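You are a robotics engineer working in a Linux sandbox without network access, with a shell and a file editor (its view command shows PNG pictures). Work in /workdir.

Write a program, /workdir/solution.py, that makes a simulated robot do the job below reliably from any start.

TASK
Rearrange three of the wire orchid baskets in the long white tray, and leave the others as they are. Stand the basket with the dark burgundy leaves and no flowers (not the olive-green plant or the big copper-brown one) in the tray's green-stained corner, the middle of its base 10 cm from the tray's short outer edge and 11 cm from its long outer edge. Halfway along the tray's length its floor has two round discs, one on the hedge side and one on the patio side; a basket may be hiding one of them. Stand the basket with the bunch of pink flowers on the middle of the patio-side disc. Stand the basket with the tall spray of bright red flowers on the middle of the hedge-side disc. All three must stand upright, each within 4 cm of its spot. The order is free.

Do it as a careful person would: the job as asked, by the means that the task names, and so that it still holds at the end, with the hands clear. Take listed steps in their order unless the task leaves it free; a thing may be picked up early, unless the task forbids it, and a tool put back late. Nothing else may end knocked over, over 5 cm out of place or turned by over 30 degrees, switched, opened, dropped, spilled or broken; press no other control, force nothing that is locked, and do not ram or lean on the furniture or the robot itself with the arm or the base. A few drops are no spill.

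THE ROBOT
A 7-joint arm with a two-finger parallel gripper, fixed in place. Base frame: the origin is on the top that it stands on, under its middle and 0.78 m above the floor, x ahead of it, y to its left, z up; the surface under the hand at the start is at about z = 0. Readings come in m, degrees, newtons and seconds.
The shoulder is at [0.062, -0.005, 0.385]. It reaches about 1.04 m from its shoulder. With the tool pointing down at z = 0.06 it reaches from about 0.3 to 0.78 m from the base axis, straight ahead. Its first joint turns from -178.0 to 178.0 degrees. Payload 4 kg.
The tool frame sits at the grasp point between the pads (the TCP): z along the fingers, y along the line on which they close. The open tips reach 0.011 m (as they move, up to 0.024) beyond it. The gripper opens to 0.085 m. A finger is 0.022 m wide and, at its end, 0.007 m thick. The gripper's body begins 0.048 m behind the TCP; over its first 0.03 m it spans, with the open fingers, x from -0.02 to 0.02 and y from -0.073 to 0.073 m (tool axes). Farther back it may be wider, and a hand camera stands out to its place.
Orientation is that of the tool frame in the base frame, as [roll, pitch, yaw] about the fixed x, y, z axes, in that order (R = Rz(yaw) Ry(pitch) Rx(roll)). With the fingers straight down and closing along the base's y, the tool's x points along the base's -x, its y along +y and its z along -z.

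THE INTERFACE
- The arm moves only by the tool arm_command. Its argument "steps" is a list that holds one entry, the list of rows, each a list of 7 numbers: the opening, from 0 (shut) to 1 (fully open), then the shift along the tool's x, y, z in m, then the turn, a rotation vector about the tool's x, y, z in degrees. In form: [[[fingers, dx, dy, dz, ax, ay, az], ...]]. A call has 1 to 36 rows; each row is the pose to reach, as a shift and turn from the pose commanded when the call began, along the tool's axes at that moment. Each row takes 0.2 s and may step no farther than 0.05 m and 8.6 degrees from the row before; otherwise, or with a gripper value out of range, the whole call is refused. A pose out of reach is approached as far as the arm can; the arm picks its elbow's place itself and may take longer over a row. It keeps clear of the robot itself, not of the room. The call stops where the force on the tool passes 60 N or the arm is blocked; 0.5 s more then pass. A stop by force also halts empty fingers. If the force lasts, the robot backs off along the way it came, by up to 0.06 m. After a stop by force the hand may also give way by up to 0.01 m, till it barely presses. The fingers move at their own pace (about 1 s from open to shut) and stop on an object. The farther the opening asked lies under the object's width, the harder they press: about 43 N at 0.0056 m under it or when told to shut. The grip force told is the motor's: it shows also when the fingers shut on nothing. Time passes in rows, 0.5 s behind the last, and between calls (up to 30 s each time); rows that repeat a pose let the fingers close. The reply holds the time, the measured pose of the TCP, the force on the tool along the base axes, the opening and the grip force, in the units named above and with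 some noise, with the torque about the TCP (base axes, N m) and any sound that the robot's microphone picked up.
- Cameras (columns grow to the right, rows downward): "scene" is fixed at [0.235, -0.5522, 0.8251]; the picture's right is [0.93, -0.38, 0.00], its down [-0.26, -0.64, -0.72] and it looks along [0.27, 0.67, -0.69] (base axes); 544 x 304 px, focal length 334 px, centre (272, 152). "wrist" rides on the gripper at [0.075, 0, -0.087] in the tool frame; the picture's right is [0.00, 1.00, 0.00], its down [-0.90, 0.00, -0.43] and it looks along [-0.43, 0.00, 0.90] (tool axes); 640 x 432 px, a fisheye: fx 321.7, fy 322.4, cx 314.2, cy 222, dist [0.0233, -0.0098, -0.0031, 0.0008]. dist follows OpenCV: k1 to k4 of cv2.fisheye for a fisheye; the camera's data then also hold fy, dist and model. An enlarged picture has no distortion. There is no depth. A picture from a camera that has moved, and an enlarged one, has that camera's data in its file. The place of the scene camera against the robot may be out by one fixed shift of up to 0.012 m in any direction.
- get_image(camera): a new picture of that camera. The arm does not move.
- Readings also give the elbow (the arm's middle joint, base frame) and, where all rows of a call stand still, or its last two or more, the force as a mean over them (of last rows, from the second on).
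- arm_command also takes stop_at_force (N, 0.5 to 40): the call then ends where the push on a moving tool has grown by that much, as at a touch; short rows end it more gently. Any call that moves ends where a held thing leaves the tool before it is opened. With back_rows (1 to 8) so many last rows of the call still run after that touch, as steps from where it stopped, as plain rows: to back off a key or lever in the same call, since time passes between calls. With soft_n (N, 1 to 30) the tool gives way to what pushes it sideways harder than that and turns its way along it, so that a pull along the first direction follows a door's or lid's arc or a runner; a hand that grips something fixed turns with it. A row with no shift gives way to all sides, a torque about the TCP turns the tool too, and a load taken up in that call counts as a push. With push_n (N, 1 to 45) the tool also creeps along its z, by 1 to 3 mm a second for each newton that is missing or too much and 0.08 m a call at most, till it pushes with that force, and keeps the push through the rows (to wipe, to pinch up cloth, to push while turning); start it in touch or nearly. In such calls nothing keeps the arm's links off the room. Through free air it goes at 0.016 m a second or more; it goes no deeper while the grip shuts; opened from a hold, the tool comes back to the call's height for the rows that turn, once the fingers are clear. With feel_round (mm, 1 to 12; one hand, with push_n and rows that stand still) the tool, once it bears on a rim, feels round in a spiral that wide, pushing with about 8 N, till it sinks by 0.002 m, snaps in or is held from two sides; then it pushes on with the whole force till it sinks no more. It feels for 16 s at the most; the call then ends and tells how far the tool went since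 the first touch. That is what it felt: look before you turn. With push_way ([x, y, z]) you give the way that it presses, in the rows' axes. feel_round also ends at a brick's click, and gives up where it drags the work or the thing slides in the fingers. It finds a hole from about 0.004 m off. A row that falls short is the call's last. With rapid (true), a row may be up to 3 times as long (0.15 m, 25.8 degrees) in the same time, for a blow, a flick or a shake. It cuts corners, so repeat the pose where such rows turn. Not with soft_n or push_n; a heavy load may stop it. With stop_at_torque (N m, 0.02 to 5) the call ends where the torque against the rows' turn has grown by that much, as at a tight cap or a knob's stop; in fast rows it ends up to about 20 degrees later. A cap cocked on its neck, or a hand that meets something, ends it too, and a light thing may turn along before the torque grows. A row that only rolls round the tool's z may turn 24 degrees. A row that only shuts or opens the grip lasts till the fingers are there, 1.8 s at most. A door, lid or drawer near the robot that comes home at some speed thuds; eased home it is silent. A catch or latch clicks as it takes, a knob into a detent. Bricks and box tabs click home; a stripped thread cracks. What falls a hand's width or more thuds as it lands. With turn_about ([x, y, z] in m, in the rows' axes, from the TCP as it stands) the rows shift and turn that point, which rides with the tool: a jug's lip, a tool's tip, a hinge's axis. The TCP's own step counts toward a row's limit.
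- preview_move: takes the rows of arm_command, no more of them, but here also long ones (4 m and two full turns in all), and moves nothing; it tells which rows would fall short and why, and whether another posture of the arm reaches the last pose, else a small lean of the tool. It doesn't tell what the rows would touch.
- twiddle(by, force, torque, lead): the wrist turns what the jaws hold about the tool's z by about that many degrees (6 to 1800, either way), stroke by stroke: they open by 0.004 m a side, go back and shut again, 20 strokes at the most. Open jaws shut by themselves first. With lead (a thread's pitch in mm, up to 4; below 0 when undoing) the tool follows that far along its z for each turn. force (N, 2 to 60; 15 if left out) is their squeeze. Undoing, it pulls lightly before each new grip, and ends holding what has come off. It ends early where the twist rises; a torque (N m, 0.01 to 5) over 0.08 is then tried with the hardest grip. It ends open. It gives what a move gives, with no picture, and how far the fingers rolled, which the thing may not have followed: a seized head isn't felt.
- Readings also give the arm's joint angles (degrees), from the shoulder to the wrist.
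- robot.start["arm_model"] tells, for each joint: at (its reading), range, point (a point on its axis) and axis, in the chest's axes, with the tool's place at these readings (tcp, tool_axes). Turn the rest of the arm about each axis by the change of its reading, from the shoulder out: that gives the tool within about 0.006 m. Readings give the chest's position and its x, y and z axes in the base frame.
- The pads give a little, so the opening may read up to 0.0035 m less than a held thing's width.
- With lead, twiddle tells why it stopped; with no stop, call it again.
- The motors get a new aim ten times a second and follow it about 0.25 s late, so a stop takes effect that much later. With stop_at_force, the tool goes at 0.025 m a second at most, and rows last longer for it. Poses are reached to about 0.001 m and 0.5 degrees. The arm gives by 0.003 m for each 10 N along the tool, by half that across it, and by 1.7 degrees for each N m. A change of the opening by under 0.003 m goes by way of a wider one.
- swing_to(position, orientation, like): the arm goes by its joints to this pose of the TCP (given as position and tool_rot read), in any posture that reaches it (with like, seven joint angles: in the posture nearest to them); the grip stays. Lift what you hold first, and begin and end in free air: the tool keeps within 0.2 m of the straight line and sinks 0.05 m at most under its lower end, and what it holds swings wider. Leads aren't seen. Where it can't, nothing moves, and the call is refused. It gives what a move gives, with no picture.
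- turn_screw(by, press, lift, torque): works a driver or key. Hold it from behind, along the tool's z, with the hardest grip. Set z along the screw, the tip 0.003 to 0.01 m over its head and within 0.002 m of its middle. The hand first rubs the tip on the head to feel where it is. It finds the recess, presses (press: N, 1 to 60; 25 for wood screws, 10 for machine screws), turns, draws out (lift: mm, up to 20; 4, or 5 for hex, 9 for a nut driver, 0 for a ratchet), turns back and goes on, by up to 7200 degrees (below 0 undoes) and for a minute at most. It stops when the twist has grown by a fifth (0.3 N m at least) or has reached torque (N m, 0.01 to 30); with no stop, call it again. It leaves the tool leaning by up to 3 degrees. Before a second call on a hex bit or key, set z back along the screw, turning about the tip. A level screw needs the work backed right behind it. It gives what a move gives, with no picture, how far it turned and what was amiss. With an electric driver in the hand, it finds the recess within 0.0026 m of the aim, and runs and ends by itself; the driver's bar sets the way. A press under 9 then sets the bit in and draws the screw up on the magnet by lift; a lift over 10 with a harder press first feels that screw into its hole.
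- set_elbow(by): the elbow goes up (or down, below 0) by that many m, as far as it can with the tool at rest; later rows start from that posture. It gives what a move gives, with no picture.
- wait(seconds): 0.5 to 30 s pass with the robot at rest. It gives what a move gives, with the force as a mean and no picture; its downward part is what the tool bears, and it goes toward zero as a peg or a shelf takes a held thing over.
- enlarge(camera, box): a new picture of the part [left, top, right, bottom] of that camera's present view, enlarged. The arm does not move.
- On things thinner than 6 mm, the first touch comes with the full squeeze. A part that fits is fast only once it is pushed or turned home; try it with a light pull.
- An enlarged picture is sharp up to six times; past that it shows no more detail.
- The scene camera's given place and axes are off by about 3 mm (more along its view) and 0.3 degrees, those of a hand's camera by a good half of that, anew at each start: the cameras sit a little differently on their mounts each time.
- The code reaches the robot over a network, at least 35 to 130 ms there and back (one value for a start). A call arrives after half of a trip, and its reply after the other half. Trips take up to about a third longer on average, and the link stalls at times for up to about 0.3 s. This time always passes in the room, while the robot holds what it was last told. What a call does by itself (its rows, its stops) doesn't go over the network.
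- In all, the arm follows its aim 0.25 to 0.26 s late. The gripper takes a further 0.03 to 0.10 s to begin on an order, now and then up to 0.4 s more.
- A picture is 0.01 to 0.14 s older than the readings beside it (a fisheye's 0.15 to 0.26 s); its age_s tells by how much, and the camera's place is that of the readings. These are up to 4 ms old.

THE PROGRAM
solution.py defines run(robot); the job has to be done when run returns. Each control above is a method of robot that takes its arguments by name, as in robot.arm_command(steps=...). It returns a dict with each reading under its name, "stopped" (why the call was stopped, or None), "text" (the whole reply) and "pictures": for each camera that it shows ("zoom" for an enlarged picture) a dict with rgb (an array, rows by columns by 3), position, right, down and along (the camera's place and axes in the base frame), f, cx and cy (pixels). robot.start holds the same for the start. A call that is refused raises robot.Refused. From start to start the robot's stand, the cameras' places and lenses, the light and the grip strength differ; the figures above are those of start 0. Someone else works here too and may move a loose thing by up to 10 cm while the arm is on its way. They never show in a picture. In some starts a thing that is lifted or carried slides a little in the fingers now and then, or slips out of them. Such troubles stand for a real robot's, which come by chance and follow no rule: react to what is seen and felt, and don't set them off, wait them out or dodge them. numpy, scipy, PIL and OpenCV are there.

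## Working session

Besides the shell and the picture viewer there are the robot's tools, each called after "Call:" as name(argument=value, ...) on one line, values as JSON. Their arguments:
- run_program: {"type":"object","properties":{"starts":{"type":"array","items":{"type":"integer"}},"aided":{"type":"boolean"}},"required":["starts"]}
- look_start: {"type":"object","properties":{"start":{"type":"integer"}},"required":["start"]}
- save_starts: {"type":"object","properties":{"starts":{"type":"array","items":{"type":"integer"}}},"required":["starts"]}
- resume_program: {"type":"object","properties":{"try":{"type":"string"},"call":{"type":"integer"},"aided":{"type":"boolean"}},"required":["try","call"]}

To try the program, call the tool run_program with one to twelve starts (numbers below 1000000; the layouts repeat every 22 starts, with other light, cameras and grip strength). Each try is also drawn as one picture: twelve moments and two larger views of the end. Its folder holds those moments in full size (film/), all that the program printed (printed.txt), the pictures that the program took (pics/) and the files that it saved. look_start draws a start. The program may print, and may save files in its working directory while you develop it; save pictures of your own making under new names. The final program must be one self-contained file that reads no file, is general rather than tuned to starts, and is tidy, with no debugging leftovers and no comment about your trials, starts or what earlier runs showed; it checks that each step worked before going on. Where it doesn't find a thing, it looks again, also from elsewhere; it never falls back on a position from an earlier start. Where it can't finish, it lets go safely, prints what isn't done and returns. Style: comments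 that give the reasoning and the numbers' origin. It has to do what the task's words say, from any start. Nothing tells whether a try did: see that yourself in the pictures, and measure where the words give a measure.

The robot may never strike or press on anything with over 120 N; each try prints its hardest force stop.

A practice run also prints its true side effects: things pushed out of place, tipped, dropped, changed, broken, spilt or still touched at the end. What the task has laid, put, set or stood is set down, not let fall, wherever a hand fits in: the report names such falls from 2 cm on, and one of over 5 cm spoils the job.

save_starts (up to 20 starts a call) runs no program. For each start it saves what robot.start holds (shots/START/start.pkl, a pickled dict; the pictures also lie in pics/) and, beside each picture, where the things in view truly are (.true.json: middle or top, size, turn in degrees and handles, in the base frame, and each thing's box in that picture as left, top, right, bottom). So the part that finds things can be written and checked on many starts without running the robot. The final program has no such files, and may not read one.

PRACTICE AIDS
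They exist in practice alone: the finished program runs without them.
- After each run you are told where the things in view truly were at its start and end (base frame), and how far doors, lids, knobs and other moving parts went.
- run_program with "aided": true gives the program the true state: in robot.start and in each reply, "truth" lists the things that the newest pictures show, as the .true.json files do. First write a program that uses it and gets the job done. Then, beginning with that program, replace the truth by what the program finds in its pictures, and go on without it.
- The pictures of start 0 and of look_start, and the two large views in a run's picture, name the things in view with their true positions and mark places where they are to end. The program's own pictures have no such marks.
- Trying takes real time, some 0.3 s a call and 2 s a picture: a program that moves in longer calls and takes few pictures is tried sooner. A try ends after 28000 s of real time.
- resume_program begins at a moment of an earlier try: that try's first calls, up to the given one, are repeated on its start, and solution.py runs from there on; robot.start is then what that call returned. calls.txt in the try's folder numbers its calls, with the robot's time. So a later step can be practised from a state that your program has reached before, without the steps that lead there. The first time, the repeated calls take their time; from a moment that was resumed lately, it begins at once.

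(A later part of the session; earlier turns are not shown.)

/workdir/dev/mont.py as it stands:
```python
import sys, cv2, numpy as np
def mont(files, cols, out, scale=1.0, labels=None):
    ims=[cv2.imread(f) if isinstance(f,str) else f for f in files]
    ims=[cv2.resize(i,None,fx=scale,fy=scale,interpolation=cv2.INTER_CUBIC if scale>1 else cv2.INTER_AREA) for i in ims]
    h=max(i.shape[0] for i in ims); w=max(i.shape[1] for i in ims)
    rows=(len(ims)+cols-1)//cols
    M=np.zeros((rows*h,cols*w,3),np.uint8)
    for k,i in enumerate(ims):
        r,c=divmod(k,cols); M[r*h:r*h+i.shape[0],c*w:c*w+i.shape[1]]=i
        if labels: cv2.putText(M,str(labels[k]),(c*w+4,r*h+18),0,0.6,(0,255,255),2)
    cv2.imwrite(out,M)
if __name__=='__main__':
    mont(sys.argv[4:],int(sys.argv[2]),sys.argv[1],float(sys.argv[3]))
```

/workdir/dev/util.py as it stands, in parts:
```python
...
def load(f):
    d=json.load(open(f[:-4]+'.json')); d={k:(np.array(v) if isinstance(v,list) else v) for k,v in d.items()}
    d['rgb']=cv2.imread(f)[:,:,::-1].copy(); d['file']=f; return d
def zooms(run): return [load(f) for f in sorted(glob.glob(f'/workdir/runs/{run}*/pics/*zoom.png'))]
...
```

```bash
cd /workdir; ls; ls dev runs; cat dev/motion.py; cat dev/util.py
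```

```text
dev
pics
runs
shots
solution.py
start0
dev:
a.png
b.png
c.png
m1.py
m2.py
mont.py
motion.py
redcloud.npy
tab.py
util.py

runs:
002_start1
004_start1
005_start1
006_start1
007_start1
008_start0
009_start1
010_start0
011_start2
011_start3
011_start4
011_start5
011_start6
011_start7
import numpy as np, pickle
from scipy.spatial.transform import Rotation as Rot
def rot_of(r): return Rot.from_euler('xyz', r['tool_rot'], degrees=True).as_matrix()
def tool_frame(heading, tilt):
    h,t=np.radians(heading),np.radians(tilt)
    f=np.array([np.cos(h),np.sin(h),0]); up=np.array([0,0,1.])
    z=np.sin(t)*f-np.cos(t)*up; x=np.cos(t)*f+np.sin(t)*up
    return np.column_stack([x,np.cross(z,x),z])
class Arm:
    def __init__(s,robot): s.r=robot; s.last=robot.start; s.grip=1.0; s.log=[]
    @property
    def p(s): return np.array(s.last['position'])
    @property
    def R(s): return rot_of(s.last)
    def move(s,p,R=None,step=0.04,turn=8,**kw):
        p0,R0=s.p,s.R
        R=R0 if R is None else R
        d=R0.T@(np.array(p)-p0); w=Rot.from_matrix(R0.T@R).as_rotvec(degrees=True)
        n=max(1,int(np.ceil(max(np.linalg.norm(d)/step,np.linalg.norm(w)/turn))))
        rows=[[s.grip,*(d*k/n),*(w*k/n)] for k in range(1,min(n,36)+1)]
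        s.last=s.r.arm_command(steps=[[[float(v) for v in r] for r in rows]],**kw)
        if n>36 and not s.last['stopped']: return s.move(p,R,step,turn,**kw)
        return s.last
    def swing(s,p,R,like=None):
        kw={} if like is None else dict(like=like)
        s.last=s.r.swing_to(position=[float(v) for v in p],orientation=[float(v) for v in Rot.from_matrix(R).as_euler('xyz',degrees=True)],**kw); return s.last
def fk(model,q):
    R=np.eye(3); t=np.zeros(3); ax=[];pts=[]
    for a,p,d in zip(np.array(model['axis']),np.array(model['point']),np.radians(np.array(q)-model['at'])):
        a=a/np.linalg.norm(a)
        ax.append(R@a); pts.append(R@p+t)
        Q=Rot.from_rotvec(a*d).as_matrix(); t=t+R@(p-Q@p); R=R@Q
    return R@np.array(model['tcp'])+t+[0,0,0.385], R@np.array(model['tool_axes']).T, np.array(ax), np.array(pts)+[0,0,0.385]
def ik(model,p,R,q0=None):
    from scipy.optimize import least_squares
    lo,hi=np.array(model['range']).T
    if q0 is None: q0=[np.degrees(np.arctan2(p[1],p[0])),20,0,90,0,45,0]
    def f(q):
        pp,RR,_,_=fk(model,q)
        return np.r_[(pp-p)*1000,Rot.from_matrix(RR.T@R).as_rotvec(degrees=True)*5,q[2]*0.003,q[4]*0.003]
    s=least_squares(f,q0,bounds=(lo+3,hi-3))
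    return s.x,np.linalg.norm(s.fun[:6])
CAM=np.array([0.075,0,-0.087])
def project(pic,P):
    d=np.array(P)-pic['position']; x,y,z=d@pic['right'],d@pic['down'],d@pic['along']
    if 'dist' in pic:
        r=np.hypot(x,y); th=np.arctan2(r,z); k=pic['dist']; td=th*(1+k[0]*th**2+k[1]*th**4+k[2]*th**6+k[3]*th**8)
        return np.stack([pic['cx']+pic['f']*td*x/r,pic['cy']+pic['fy']*td*y/r],-1)
    return np.stack([pic['cx']+pic['f']*x/z,pic['cy']+pic['f']*y/z],-1)
def zoom_at(robot,a,P,half):
    R=a.R; pic=dict(position=a.p+R@CAM,right=R[:,1],down=R@np.array([-.9027,0,-.4304]),along=R@np.array([-.4304,0,.9027]),f=321.7,fy=322.4,cx=314.2,cy=222,dist=[0.0233,-0.0098,-0.0031,0.0008])
    u,v=project(pic,P)
    u=np.clip(u,half,640-half); v=np.clip(v,half,432-half)
    return robot.enlarge(camera='wrist',box=[int(u-half),int(v-half),int(u+half),int(v+half)])
def hold(a,g,n=1):
    a.grip=g; a.last=a.r.arm_command(steps=[[[g,0,0,0,0,0,0]]*n]); return a.last
def brief(r): return f"t={r['clock']} p={r['position']} rot={r['tool_rot']} F={r['ft_force']} M={r['moment']} w={r['width']} gf={r['gripper_force']} q={r['joint angles']} st={r['stopped']}"
def truth(robot,name):
    r=robot.get_image(camera='scene')
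    T=[t for t in r['truth'] if t['name']==name]
    if not T:
        r=robot.get_image(camera='wrist'); T=[t for t in r['truth'] if t['name']==name]
    return {k:v for k,v in T[0].items() if k in('centre','yaw','tilt','foot_top_z','handles')} if T else None
def all_truth(robot):
    r=robot.get_image(camera='wrist'); T={t['name']:t for t in r['truth']}
    return T
def show(robot,key,tag=''):
    T=all_truth(robot)
    print('   ',tag,' | '.join(f"{n[-6:]} {t['centre']} y{t['yaw']} t{t['tilt']} z{t['foot_top_z'][0]} {t.get('handles','')}" for n,t in T.items() if n.startswith(key) and 'yaw' in t))
    return T
def short(r): return f"p={r['position']} F={r['ft_force']} M={r['moment']} w={r['width']} gf={r['gripper_force']} q6={r['joint angles'][3]},{r['joint angles'][5]} st={(r['stopped'] or '')[:18]}"
import json, numpy as np, cv2, glob, sys
sys.path.insert(0,'/workdir/dev')
from mont import mont
def load(f):
    d=json.load(open(f[:-4]+'.json')); d={k:(np.array(v) if isinstance(v,list) else v) for k,v in d.items()}
    d['rgb']=cv2.imread(f)[:,:,::-1].copy(); d['file']=f; return d
def zooms(run): return [load(f) for f in sorted(glob.glob(f'/workdir/runs/{run}*/pics/*zoom.png'))]
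def proj(pic,P):
    d=np.asarray(P)-pic['position']; z=d@pic['along']
    return np.stack([pic['cx']+pic['f']*(d@pic['right'])/z,pic['cy']+pic['f']*(d@pic['down'])/z],-1)
def ray(pic,u,v):
    d=pic['along']+(u-pic['cx'])/pic['f']*pic['right']+(v-pic['cy'])/pic['f']*pic['down']; return d/np.linalg.norm(d)
def tri(obs):
    A=np.zeros((3,3));b=np.zeros(3)
    for pic,u,v in obs:
        d=ray(pic,u,v); M=np.eye(3)-np.outer(d,d); A+=M; b+=M@pic['position']
    return np.linalg.solve(A,b)
```

```bash
cd /workdir; cat solution.py | sed -n '1,400p' | tail -n 220; ls runs/011_start2 runs/011_start2/pics | head -100
```

```text
import numpy as np, pickle
from scipy.spatial.transform import Rotation as Rot
def rot_of(r): return Rot.from_euler('xyz', r['tool_rot'], degrees=True).as_matrix()
def tool_frame(heading, tilt):
    h,t=np.radians(heading),np.radians(tilt)
    f=np.array([np.cos(h),np.sin(h),0]); up=np.array([0,0,1.])
    z=np.sin(t)*f-np.cos(t)*up; x=np.cos(t)*f+np.sin(t)*up
    return np.column_stack([x,np.cross(z,x),z])
class Arm:
    def __init__(s,robot): s.r=robot; s.last=robot.start; s.grip=1.0; s.log=[]
    @property
    def p(s): return np.array(s.last['position'])
    @property
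    def R(s): return rot_of(s.last)
    def move(s,p,R=None,step=0.04,turn=8,**kw):
        p0,R0=s.p,s.R
        R=R0 if R is None else R
        d=R0.T@(np.array(p)-p0); w=Rot.from_matrix(R0.T@R).as_rotvec(degrees=True)
        n=max(1,int(np.ceil(max(np.linalg.norm(d)/step,np.linalg.norm(w)/turn))))
        rows=[[s.grip,*(d*k/n),*(w*k/n)] for k in range(1,min(n,36)+1)]
        s.last=s.r.arm_command(steps=[[[float(v) for v in r] for r in rows]],**kw)
        if n>36 and not s.last['stopped']: return s.move(p,R,step,turn,**kw)
        return s.last
    def swing(s,p,R,like=None):
        kw={} if like is None else dict(like=like)
        s.last=s.r.swing_to(position=[float(v) for v in p],orientation=[float(v) for v in Rot.from_matrix(R).as_euler('xyz',degrees=True)],**kw); return s.last
def fk(model,q):
    R=np.eye(3); t=np.zeros(3); ax=[];pts=[]
    for a,p,d in zip(np.array(model['axis']),np.array(model['point']),np.radians(np.array(q)-model['at'])):
        a=a/np.linalg.norm(a)
        ax.append(R@a); pts.append(R@p+t)
        Q=Rot.from_rotvec(a*d).as_matrix(); t=t+R@(p-Q@p); R=R@Q
    return R@np.array(model['tcp'])+t+[0,0,0.385], R@np.array(model['tool_axes']).T, np.array(ax), np.array(pts)+[0,0,0.385]
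def ik(model,p,R,q0=None):
    from scipy.optimize import least_squares
    lo,hi=np.array(model['range']).T
    if q0 is None: q0=[np.degrees(np.arctan2(p[1],p[0])),20,0,90,0,45,0]
    def f(q):
        pp,RR,_,_=fk(model,q)
        return np.r_[(pp-p)*1000,Rot.from_matrix(RR.T@R).as_rotvec(degrees=True)*5,q[2]*0.003,q[4]*0.003]
    s=least_squares(f,q0,bounds=(lo+3,hi-3))
    return s.x,np.linalg.norm(s.fun[:6])
CAM=np.array([0.075,0,-0.087])
def project(pic,P):
    d=np.array(P)-pic['position']; x,y,z=d@pic['right'],d@pic['down'],d@pic['along']
    if 'dist' in pic:
        r=np.hypot(x,y); th=np.arctan2(r,z); k=pic['dist']; td=th*(1+k[0]*th**2+k[1]*th**4+k[2]*th**6+k[3]*th**8)
        return np.stack([pic['cx']+pic['f']*td*x/r,pic['cy']+pic['fy']*td*y/r],-1)
    return np.stack([pic['cx']+pic['f']*x/z,pic['cy']+pic['f']*y/z],-1)
def zoom_at(robot,a,P,half):
    R=a.R; pic=dict(position=a.p+R@CAM,right=R[:,1],down=R@np.array([-.9027,0,-.4304]),along=R@np.array([-.4304,0,.9027]),f=321.7,fy=322.4,cx=314.2,cy=222,dist=[0.0233,-0.0098,-0.0031,0.0008])
    u,v=project(pic,P)
    u=np.clip(u,half,640-half); v=np.clip(v,half,432-half)
    return robot.enlarge(camera='wrist',box=[int(u-half),int(v-half),int(u+half),int(v+half)])
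def hold(a,g,n=1):
    a.grip=g; a.last=a.r.arm_command(steps=[[[g,0,0,0,0,0,0]]*n]); return a.last
def brief(r): return f"t={r['clock']} p={r['position']} rot={r['tool_rot']} F={r['ft_force']} M={r['moment']} w={r['width']} gf={r['gripper_force']} q={r['joint angles']} st={r['stopped']}"
def truth(robot,name):
    r=robot.get_image(camera='scene')
    T=[t for t in r['truth'] if t['name']==name]
    if not T:
        r=robot.get_image(camera='wrist'); T=[t for t in r['truth'] if t['name']==name]
    return {k:v for k,v in T[0].items() if k in('centre','yaw','tilt','foot_top_z','handles')} if T else None
def all_truth(robot):
    r=robot.get_image(camera='wrist'); T={t['name']:t for t in r['truth']}
    return T
def show(robot,key,tag=''):
    T=all_truth(robot)
    print('   ',tag,' | '.join(f"{n[-6:]} {t['centre']} y{t['yaw']} t{t['tilt']} z{t['foot_top_z'][0]} {t.get('handles','')}" for n,t in T.items() if n.startswith(key) and 'yaw' in t))
    return T
def short(r): return f"p={r['position']} F={r['ft_force']} M={r['moment']} w={r['width']} gf={r['gripper_force']} q6={r['joint angles'][3]},{r['joint angles'][5]} st={(r['stopped'] or '')[:18]}"
import json
def unit(h): return np.array([np.cos(np.radians(h)),np.sin(np.radians(h)),0])
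def bearing(p): return np.degrees(np.arctan2(p[1],p[0]-0.06))
def reach(p,R): return np.linalg.norm(p-R[:,2]*0.31-[0.06,0,0.385])
class W:
    T={}
    log=[]
def note(r,tag):
    if 'truth' in r:
        for t in r['truth']:
            o=W.T.get(t['name'])
            if o and 'basket' in t['name'] and tag!='held' and (np.linalg.norm(np.array(o['centre'])-t['centre'])>0.006):
                print('!! MOVED',tag,t['name'],o['centre'],o['yaw'],'->',t['centre'],t['yaw'],t['tilt'],'t',r.get('clock'))
            W.T[t['name']]=t
def snap(robot,a,P,half,tag):
    r=zoom_at(robot,a,P,half); note(r,tag); W.log.append(dict(tag=tag,T={k:v for k,v in W.T.items() if 'basket' in k or 'tray' in k},p=list(a.p))); 
    json.dump(W.log,open('log.json','w')); return r
def peek(robot,tag): note(robot.get_image(camera='scene'),tag)
def cam_pose(a,C,tilt,hd=None):
    hd=bearing(C) if hd is None else hd
    for t in range(tilt,70,5):
        R=tool_frame(hd,t); p=C-R@CAM
        if reach(p,R)<0.70: break
    return p,R
def st(name):
    t=W.T[name]; return f"{t['centre']} y{t['yaw']} t{t['tilt']} z{t['foot_top_z'][0]} h{t['handles'][0]}"
def survey(robot,a,c,ax):
    for u in (-0.36,-0.12,0.12,0.36):
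        P=c+ax*u; P[2]=0.1; d=unit(bearing(P)); C=P-d*(0.12+max(0,u)*0.4); C[2]=0.62
        p,R=cam_pose(a,C,35); a.move(p,R); snap(robot,a,P,170,'survey')
def run(robot):
    a=Arm(robot); M=robot.start['arm_model']; note(robot.start,'start')
    a.move(a.p*[1,1,0]+[0,0,0.45])
    a.swing([0.5,0,0.55],tool_frame(0,35),like=[0,10,0,80,0,55,0])
    r=robot.enlarge(camera='wrist',box=[100,0,540,380]); note(r,'over'); W.log.append(dict(tag='over',T={k:v for k,v in W.T.items() if 'basket' in k or 'tray' in k}))
    g=np.array(W.T['green tray corner']['top']); ax=unit(45); c=g+ax*0.411-unit(135)*0.086
    survey(robot,a,c,ax)
    goals={'burgundy':g,'red':c-ax*0.02-unit(135)*0.086,'rose':c-ax*0.018+unit(135)*0.078}
    for key,name,dyaw in [('burgundy','burgundy orchid basket',90 if robot.start['position'][2]*1e4%2<1 else 135),('rose','rose skirt basket',135),('red','red velvet basket',180)]:
      for attempt in range(3):
        t=W.T[name]; B=np.array(t['centre']); B[2]=0.15; d=unit(bearing(B)); s=np.array([-d[1],d[0],0])
        print('\n==',name,dyaw,st(name))
        a.grip=1.0
        for back,side in ((0.10,0.09),(0.22,0.0),(0.10,-0.09)):
            C=B-d*back+s*side; C[2]=0.49
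            p,R=cam_pose(a,C,35 if back<0.2 else 45); a.move(p,R); snap(robot,a,B,135,'close '+key)
        t=W.T[name]; K=np.array(t['handles'][0]); hd=t['yaw']+dyaw
        G=K+[0,0,0.003]-(unit(hd)*0.022 if dyaw==180 else 0)
        if dyaw==90: G=K.copy()
        for tilt in range(0 if dyaw==90 else 10,80,5):
            R=tool_frame(hd,tilt)
            if reach(G,R)<0.705 and reach(G-R[:,2]*0.09,R)<0.71: break
        op=0.8 if dyaw==180 else 1.0; a.grip=op
        p=G-R[:,2]*0.09
        a.move(p*[1,1,0]+[0,0,0.37],R); a.move(p,R); snap(robot,a,K,110,'pre '+key)
        if np.linalg.norm(np.array(W.T[name]['handles'][0])-K)>0.005: a.move(p*[1,1,0]+[0,0,0.37],R); continue
        r=a.move(G,R,step=0.01,stop_at_force=3); print('down',tilt,short(r)); snap(robot,a,K,130,'at '+key)
        if r['stopped'] or np.linalg.norm(np.array(W.T[name]['handles'][0])-K)>0.005: a.move(p,R); a.move(p*[1,1,0]+[0,0,0.37],R); continue
        r=hold(a,0.0); print('shut',short(r))
        r=a.move(a.p+[0,0,0.030-t['foot_top_z'][0]],R,step=0.01); print('up',short(r)); snap(robot,a,K-[0,0,0.05],150,'held'); print('    ',st(name))
        turn=(-135-t['yaw']+45)%90-45 if key=='burgundy' else 0
        R2=tool_frame(hd+turn,tilt); off=Rot.from_euler('z',turn,degrees=True).apply(G-np.array(t['centre']))
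        p0=a.p; p1=np.r_[(goals[key]+off)[:2],p0[2]]; n=int(np.ceil(np.linalg.norm(p1-p0)/0.1)); lost=False
        for k in range(1,n+1):
            r=a.move(p0+(p1-p0)*k/n,tool_frame(hd+turn*k/n,tilt),step=0.012); print('carry',short(r),r['stopped'] or ''); snap(robot,a,a.p-[0,0,0.05],150,'held'); print('    ',st(name))
            if r['stopped'] or r['width']<0.01: lost=True; break
        if not lost:
            r=a.move(a.p-[0,0,0.04],None,step=0.003,stop_at_force=2.5); print('set',short(r),r['stopped'][:60] if r['stopped'] else '')
        r=hold(a,op); 
        a.move(a.p-a.R[:,2]*0.09,None,step=0.02); snap(robot,a,a.p+a.R[:,2]*0.09,130,'held'); print('left',st(name),'err',(np.array(W.T[name]['centre'])-goals[key])[:2].round(3))
        a.move(a.p*[1,1,0]+[0,0,0.38])
        if np.linalg.norm((np.array(W.T[name]['centre'])-goals[key])[:2])<0.03: break
    a.grip=1.0
    survey(robot,a,c,ax)
runs/011_start2:
calls.txt
film
film.png
log.json
pics
printed.txt
solution.py

runs/011_start2/pics:
000_scene.json
000_scene.png
000_wrist.json
000_wrist.png
004_zoom.json
004_zoom.png
006_zoom.json
006_zoom.png
008_zoom.json
008_zoom.png
011_zoom.json
011_zoom.png
013_zoom.json
013_zoom.png
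015_zoom.json
015_zoom.png
018_zoom.json
018_zoom.png
020_zoom.json
020_zoom.png
023_zoom.json
023_zoom.png
026_zoom.json
026_zoom.png
029_zoom.json
029_zoom.png
032_zoom.json
032_zoom.png
034_zoom.json
034_zoom.png
036_zoom.json
036_zoom.png
039_zoom.json
039_zoom.png
044_zoom.json
044_zoom.png
048_zoom.json
048_zoom.png
050_zoom.json
050_zoom.png
052_zoom.json
052_zoom.png
056_zoom.json
056_zoom.png
059_zoom.json
059_zoom.png
062_zoom.json
062_zoom.png
064_zoom.json
064_zoom.png
067_zoom.json
067_zoom.png
069_zoom.json
069_zoom.png
074_zoom.json
074_zoom.png
077_zoom.json
077_zoom.png
080_zoom.json
080_zoom.png
082_zoom.json
082_zoom.png
085_zoom.json
085_zoom.png
088_zoom.json
088_zoom.png
091_zoom.json
091_zoom.png
094_zoom.json
094_zoom.png
096_zoom.json
096_zoom.png
101_zoom.json
101_zoom.png
105_zoom.json
105_zoom.png
107_zoom.json
107_zoom.png
109_zoom.json
109_zoom.png
111_zoom.json
111_zoom.png
```

```bash
cd /workdir; grep -h "MOVED" runs/011_start*/printed.txt | head; python3 - <<'E'
import json,sys
sys.path.insert(0,'dev')
from util import *
L=json.load(open('runs/011_start2/log.json')); Z=zooms('011_start2')
print(len(L),len(Z)); print([l['tag'] for l in L])
print(json.dumps(L[1]['T'],indent=0)[:1800])
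E
cat dev/mont.py; python3 dev/mont.py dev/a.png 3 0.8 runs/011_start2/pics/00{4,6,8}_zoom.png runs/011_start2/pics/01{1,3,5}_zoom.png
```

```text
39 39
['over', 'survey', 'survey', 'survey', 'survey', 'close burgundy', 'close burgundy', 'close burgundy', 'pre burgundy', 'at burgundy', 'held', 'held', 'held', 'held', 'held', 'held', 'close rose', 'close rose', 'close rose', 'pre rose', 'at rose', 'held', 'held', 'held', 'held', 'held', 'close red', 'close red', 'close red', 'pre red', 'at red', 'held', 'held', 'held', 'held', 'survey', 'survey', 'survey', 'survey']
{
"burgundy orchid basket": {
"name": "burgundy orchid basket",
"centre": [
0.633,
0.128,
0.143
],
"size": [
0.104,
0.104,
0.259
],
"yaw": -102.0,
"tilt": 0,
"foot_top_z": [
0.013,
0.272
],
"handles": [
[
0.633,
0.128,
0.237
]
]
},
"green tray corner": {
"name": "green tray corner",
"top": [
0.35,
-0.145,
0.005
],
"size": [
0.086,
0.13
],
"yaw": -135.0
},
"red velvet basket": {
"name": "red velvet basket",
"centre": [
0.86,
0.076,
0.134
],
"size": [
0.104,
0.104,
0.259
],
"yaw": -127.0,
"tilt": 0,
"foot_top_z": [
0.004,
0.263
],
"handles": [
[
0.875,
0.059,
0.228
]
]
},
"middle back tray disc": {
"name": "middle back tray disc",
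"top": [
0.748,
0.01,
0.014
],
"size": [
0.086,
0.086
],
"yaw": -135.0
},
"rose skirt basket": {
"name": "rose skirt basket",
"centre": [
0.771,
0.279,
0.134
],
"size": [
0.104,
0.104,
0.259
],
"yaw": -132.0,
"tilt": 0,
"foot_top_z": [
0.004,
0.263
],
"handles": [
[
0.768,
0.273,
0.228
]
]
},
"middle front tray disc": {
"name": "middle front tray disc",
"top": [
0.633,
0.128,
0.014
],
"size": [
0.086,
0.086
],
"yaw": -135.0
},
"plant tray": {
"name": "plant tray",
"centre": [
0.701,
0.085,
0.028
],
"size": [
1.0,
0.401,
0.056
],
"yaw": -135.0,
"tilt": 0,
"foot_top_z": [
0.0,
0.056
]
}
}
import sys, cv2, numpy as np
def mont(files, cols, out, scale=1.0, labels=None):
    ims=[cv2.imread(f) if isinstance(f,str) else f for f in files]
    ims=[cv2.resize(i,None,fx=scale,fy=scale,interpolation=cv2.INTER_CUBIC if scale>1 else cv2.INTER_AREA) for i in ims]
    h=max(i.shape[0] for i in ims); w=max(i.shape[1] for i in ims)
    rows=(len(ims)+cols-1)//cols
    M=np.zeros((rows*h,cols*w,3),np.uint8)
    for k,i in enumerate(ims):
        r,c=divmod(k,cols); M[r*h:r*h+i.shape[0],c*w:c*w+i.shape[1]]=i
        if labels: cv2.putText(M,str(labels[k]),(c*w+4,r*h+18),0,0.6,(0,255,255),2)
    cv2.imwrite(out,M)
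if __name__=='__main__':
    mont(sys.argv[4:],int(sys.argv[2]),sys.argv[1],float(sys.argv[3]))
```

View /workdir/dev/a.png

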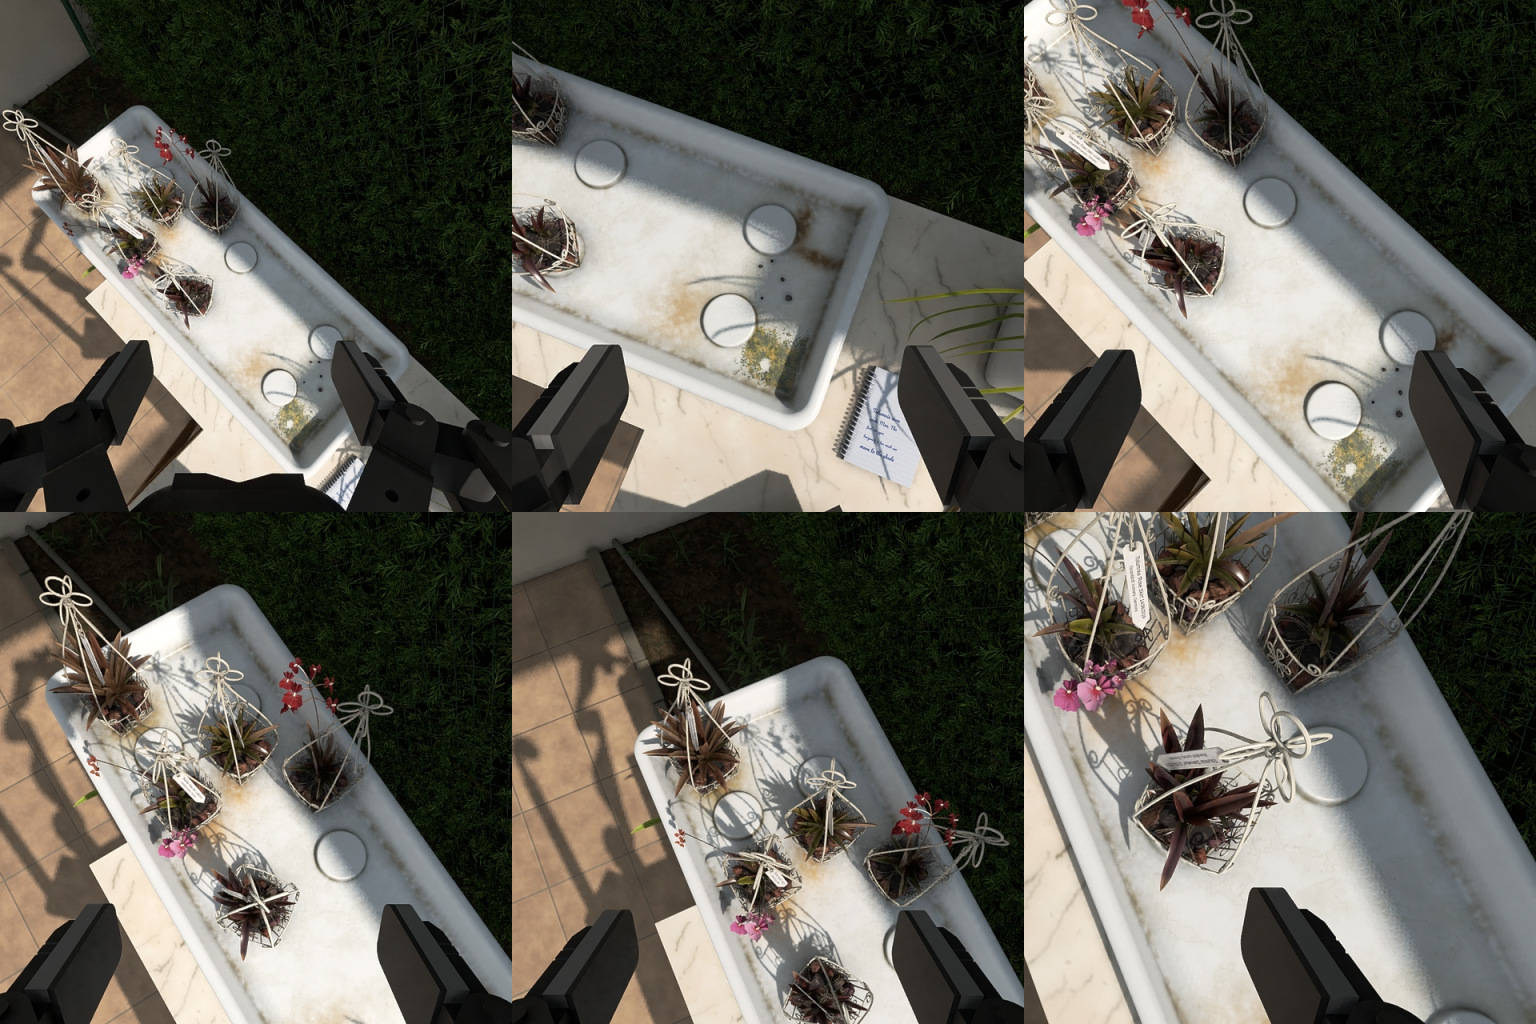

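```bash
cd /workdir; python3 - <<'E'
import json,sys
sys.path.insert(0,'dev')
from util import *
fs=[]
for k in (0,3):
  for s in range(2,8):
    Z=zooms(f'011_start{s}'); fs.append(Z[k]['file'])
mont(fs,4,'dev/a.png',0.62)
E
grep -A14 "== burgundy" runs/011_start{3,4}/printed.txt | cut -c1-220
```

```text
runs/011_start3/printed.txt:== burgundy orchid basket 135 [0.668, 0.163, 0.143] y-102.0 t0 z0.013 h[0.668, 0.163, 0.237]
runs/011_start3/printed.txt-down 10 p=[0.667, 0.1616, 0.2391] F=[-0.9, 0.6, 0.0] M=[0.02, 0.03, 0.01] w=0.0851 gf=0.0 q6=71.4,54.4 st=
runs/011_start3/printed.txt-shut p=[0.6667, 0.1621, 0.239] F=[0.0, 0.0, 0.0] M=[-0.01, -0.06, -0.02] w=0.0644 gf=25.0 q6=71.6,54.2 st=
runs/011_start3/printed.txt-up p=[0.6681, 0.1622, 0.2556] F=[0.2, 0.0, -3.2] M=[0.02, 0.03, -0.01] w=0.0644 gf=24.5 q6=69.9,56.7 st=
runs/011_start3/printed.txt-     [0.67, 0.163, 0.16] y-102.0 t0 z0.03 h[0.67, 0.163, 0.253]
runs/011_start3/printed.txt-carry p=[0.5971, 0.0942, 0.2561] F=[0.4, -0.2, -3.7] M=[-0.02, 0.06, 0.01] w=0.0644 gf=25.0 q6=90.4,46.3 st= 
runs/011_start3/printed.txt-     [0.599, 0.095, 0.16] y-110.0 t1 z0.03 h[0.6, 0.094, 0.254]
runs/011_start3/printed.txt-carry p=[0.5262, 0.0249, 0.255] F=[0.3, -0.4, -3.6] M=[-0.01, -0.01, -0.03] w=0.0644 gf=24.4 q6=105.8,39.7 st= 
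runs/011_start3/printed.txt-     [0.528, 0.025, 0.159] y-118.0 t0 z0.029 h[0.529, 0.025, 0.253]
runs/011_start3/printed.txt-carry p=[0.4554, -0.0402, 0.2556] F=[0.4, 0.3, -3.1] M=[-0.04, 0.04, 0.01] w=0.0644 gf=25.2 q6=118.6,34.3 st= 
runs/011_start3/printed.txt-     [0.458, -0.04, 0.159] y-127.0 t0 z0.03 h[0.458, -0.041, 0.253]
runs/011_start3/printed.txt-carry p=[0.3856, -0.1105, 0.256] F=[-0.1, 0.5, -4.0] M=[-0.01, -0.01, 0.03] w=0.0644 gf=24.6 q6=126.7,32.9 st= 
runs/011_start3/printed.txt-     [0.387, -0.11, 0.16] y-135.0 t1 z0.03 h[0.388, -0.111, 0.254]
runs/011_start3/printed.txt-set p=[0.3853, -0.1107, 0.2304] F=[0.3, -0.2, -2.5] M=[-0.08, 0.07, -0.07] w=0.0644 gf=24.6 q6=128.9,27.3 st=stopped in row 10: stopped in row 10: the force on the tool changed by as much 
runs/011_start3/printed.txt-left [0.387, -0.111, 0.134] y-135.0 t0 z0.004 h[0.387, -0.111, 0.228] err [ 0.002 -0.001]
--
runs/011_start4/printed.txt:== burgundy orchid basket 135 [0.598, 0.093, 0.143] y-102.0 t0 z0.013 h[0.598, 0.093, 0.237]
runs/011_start4/printed.txt-down 10 p=[0.598, 0.0924, 0.2399] F=[-0.4, -0.3, 0.3] M=[0.01, -0.01, -0.02] w=0.0855 gf=0.1 q6=89.7,47.2 st=
runs/011_start4/printed.txt-shut p=[0.5985, 0.0918, 0.2406] F=[-1.3, 1.0, -0.3] M=[-0.04, -0.05, -0.03] w=0.0644 gf=21.2 q6=89.6,47.2 st=
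runs/011_start4/printed.txt-up p=[0.5979, 0.0913, 0.2579] F=[0.2, -0.7, -4.0] M=[0.0, -0.04, 0.0] w=0.0644 gf=21.3 q6=88.8,49.2 st=
runs/011_start4/printed.txt-     [0.598, 0.092, 0.16] y-102.0 t1 z0.03 h[0.598, 0.091, 0.254]
runs/011_start4/printed.txt-carry p=[0.5273, 0.0247, 0.2572] F=[0.0, 0.2, -3.4] M=[-0.03, 0.01, 0.0] w=0.0644 gf=21.7 q6=104.4,41.7 st= 
runs/011_start4/printed.txt-     [0.526, 0.023, 0.159] y-110.0 t1 z0.029 h[0.527, 0.023, 0.253]
runs/011_start4/printed.txt-carry p=[0.456, -0.0444, 0.2578] F=[-0.2, -0.1, -3.8] M=[-0.02, -0.01, 0.03] w=0.065 gf=22.2 q6=116.6,36.4 st= 
runs/011_start4/printed.txt-     [0.455, -0.045, 0.155] y-117.0 t1 z0.025 h[0.456, -0.046, 0.249]
runs/011_start4/printed.txt-carry p=[0.3854, -0.1119, 0.259] F=[0.9, -1.2, -2.3] M=[-0.04, 0.04, 0.02] w=0.065 gf=21.7 q6=125.3,33.5 st= 
runs/011_start4/printed.txt-     [0.384, -0.112, 0.156] y-125.0 t1 z0.026 h[0.385, -0.113, 0.25]
runs/011_start4/printed.txt-carry p=[0.3143, -0.1804, 0.2569] F=[-0.1, 0.2, -3.6] M=[0.0, -0.02, 0.0] w=0.065 gf=21.6 q6=129.6,33.2 st= 
runs/011_start4/printed.txt-     [0.312, -0.18, 0.154] y-133.0 t1 z0.024 h[0.314, -0.181, 0.248]
runs/011_start4/printed.txt-set p=[0.3156, -0.1803, 0.2372] F=[-0.1, 0.1, -2.6] M=[-0.02, 0.0, 0.0] w=0.065 gf=22.0 q6=131.3,28.5 st=stopped in row 9:  stopped in row 9: the force on the tool changed by as much a
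runs/011_start4/printed.txt-left [0.314, -0.181, 0.134] y-134.0 t0 z0.004 h[0.314, -0.181, 0.228] err [-0.001 -0.001]
```

View /workdir/dev/a.png

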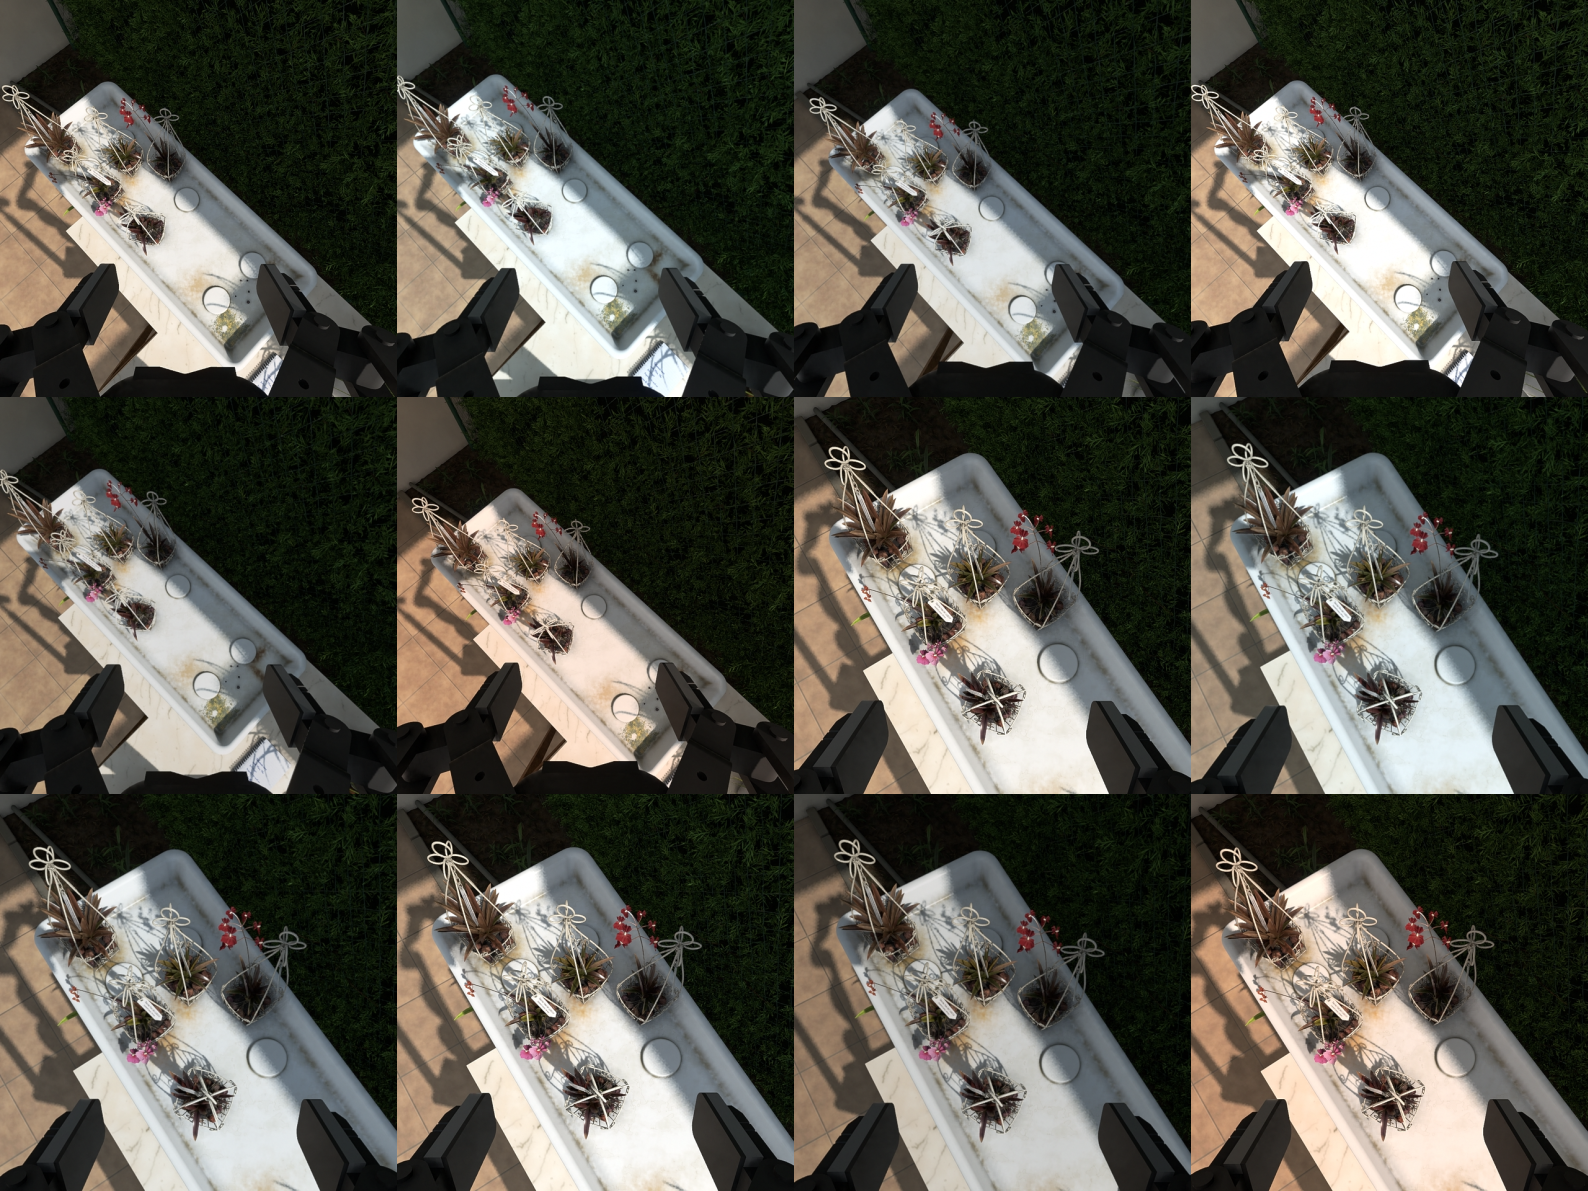

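```bash
cd /workdir; cp solution.py dev/proto_aided.py; python3 - <<'E'
s=open('solution.py').read()
s=s.replace("import json\ndef unit","import json,builtins\ndef print(*a):\n    t=' '.join(map(str,a)); open('out.txt','a').write(t+'\\n')\n    if t.startswith('!!') or t.startswith('left'): builtins.print(t[:170])\ndef unit")
s=s.replace("dyaw in [('burgundy','burgundy orchid basket',90 if robot.start['position'][2]*1e4%2<1 else 135)","dyaw in [('burgundy','burgundy orchid basket',135)")
s=s.replace("if r['stopped'] or r['width']<0.01: lost=True; break","if r['stopped'] or r['width']<0.01: lost=True; print('!! LOST',key,r['width'],r['stopped']); break")
open('solution.py','w').write(s)
E
grep -n "builtins" solution.py
```

```text
72:import json,builtins
75:    if t.startswith('!!') or t.startswith('left'): builtins.print(t[:170])
```

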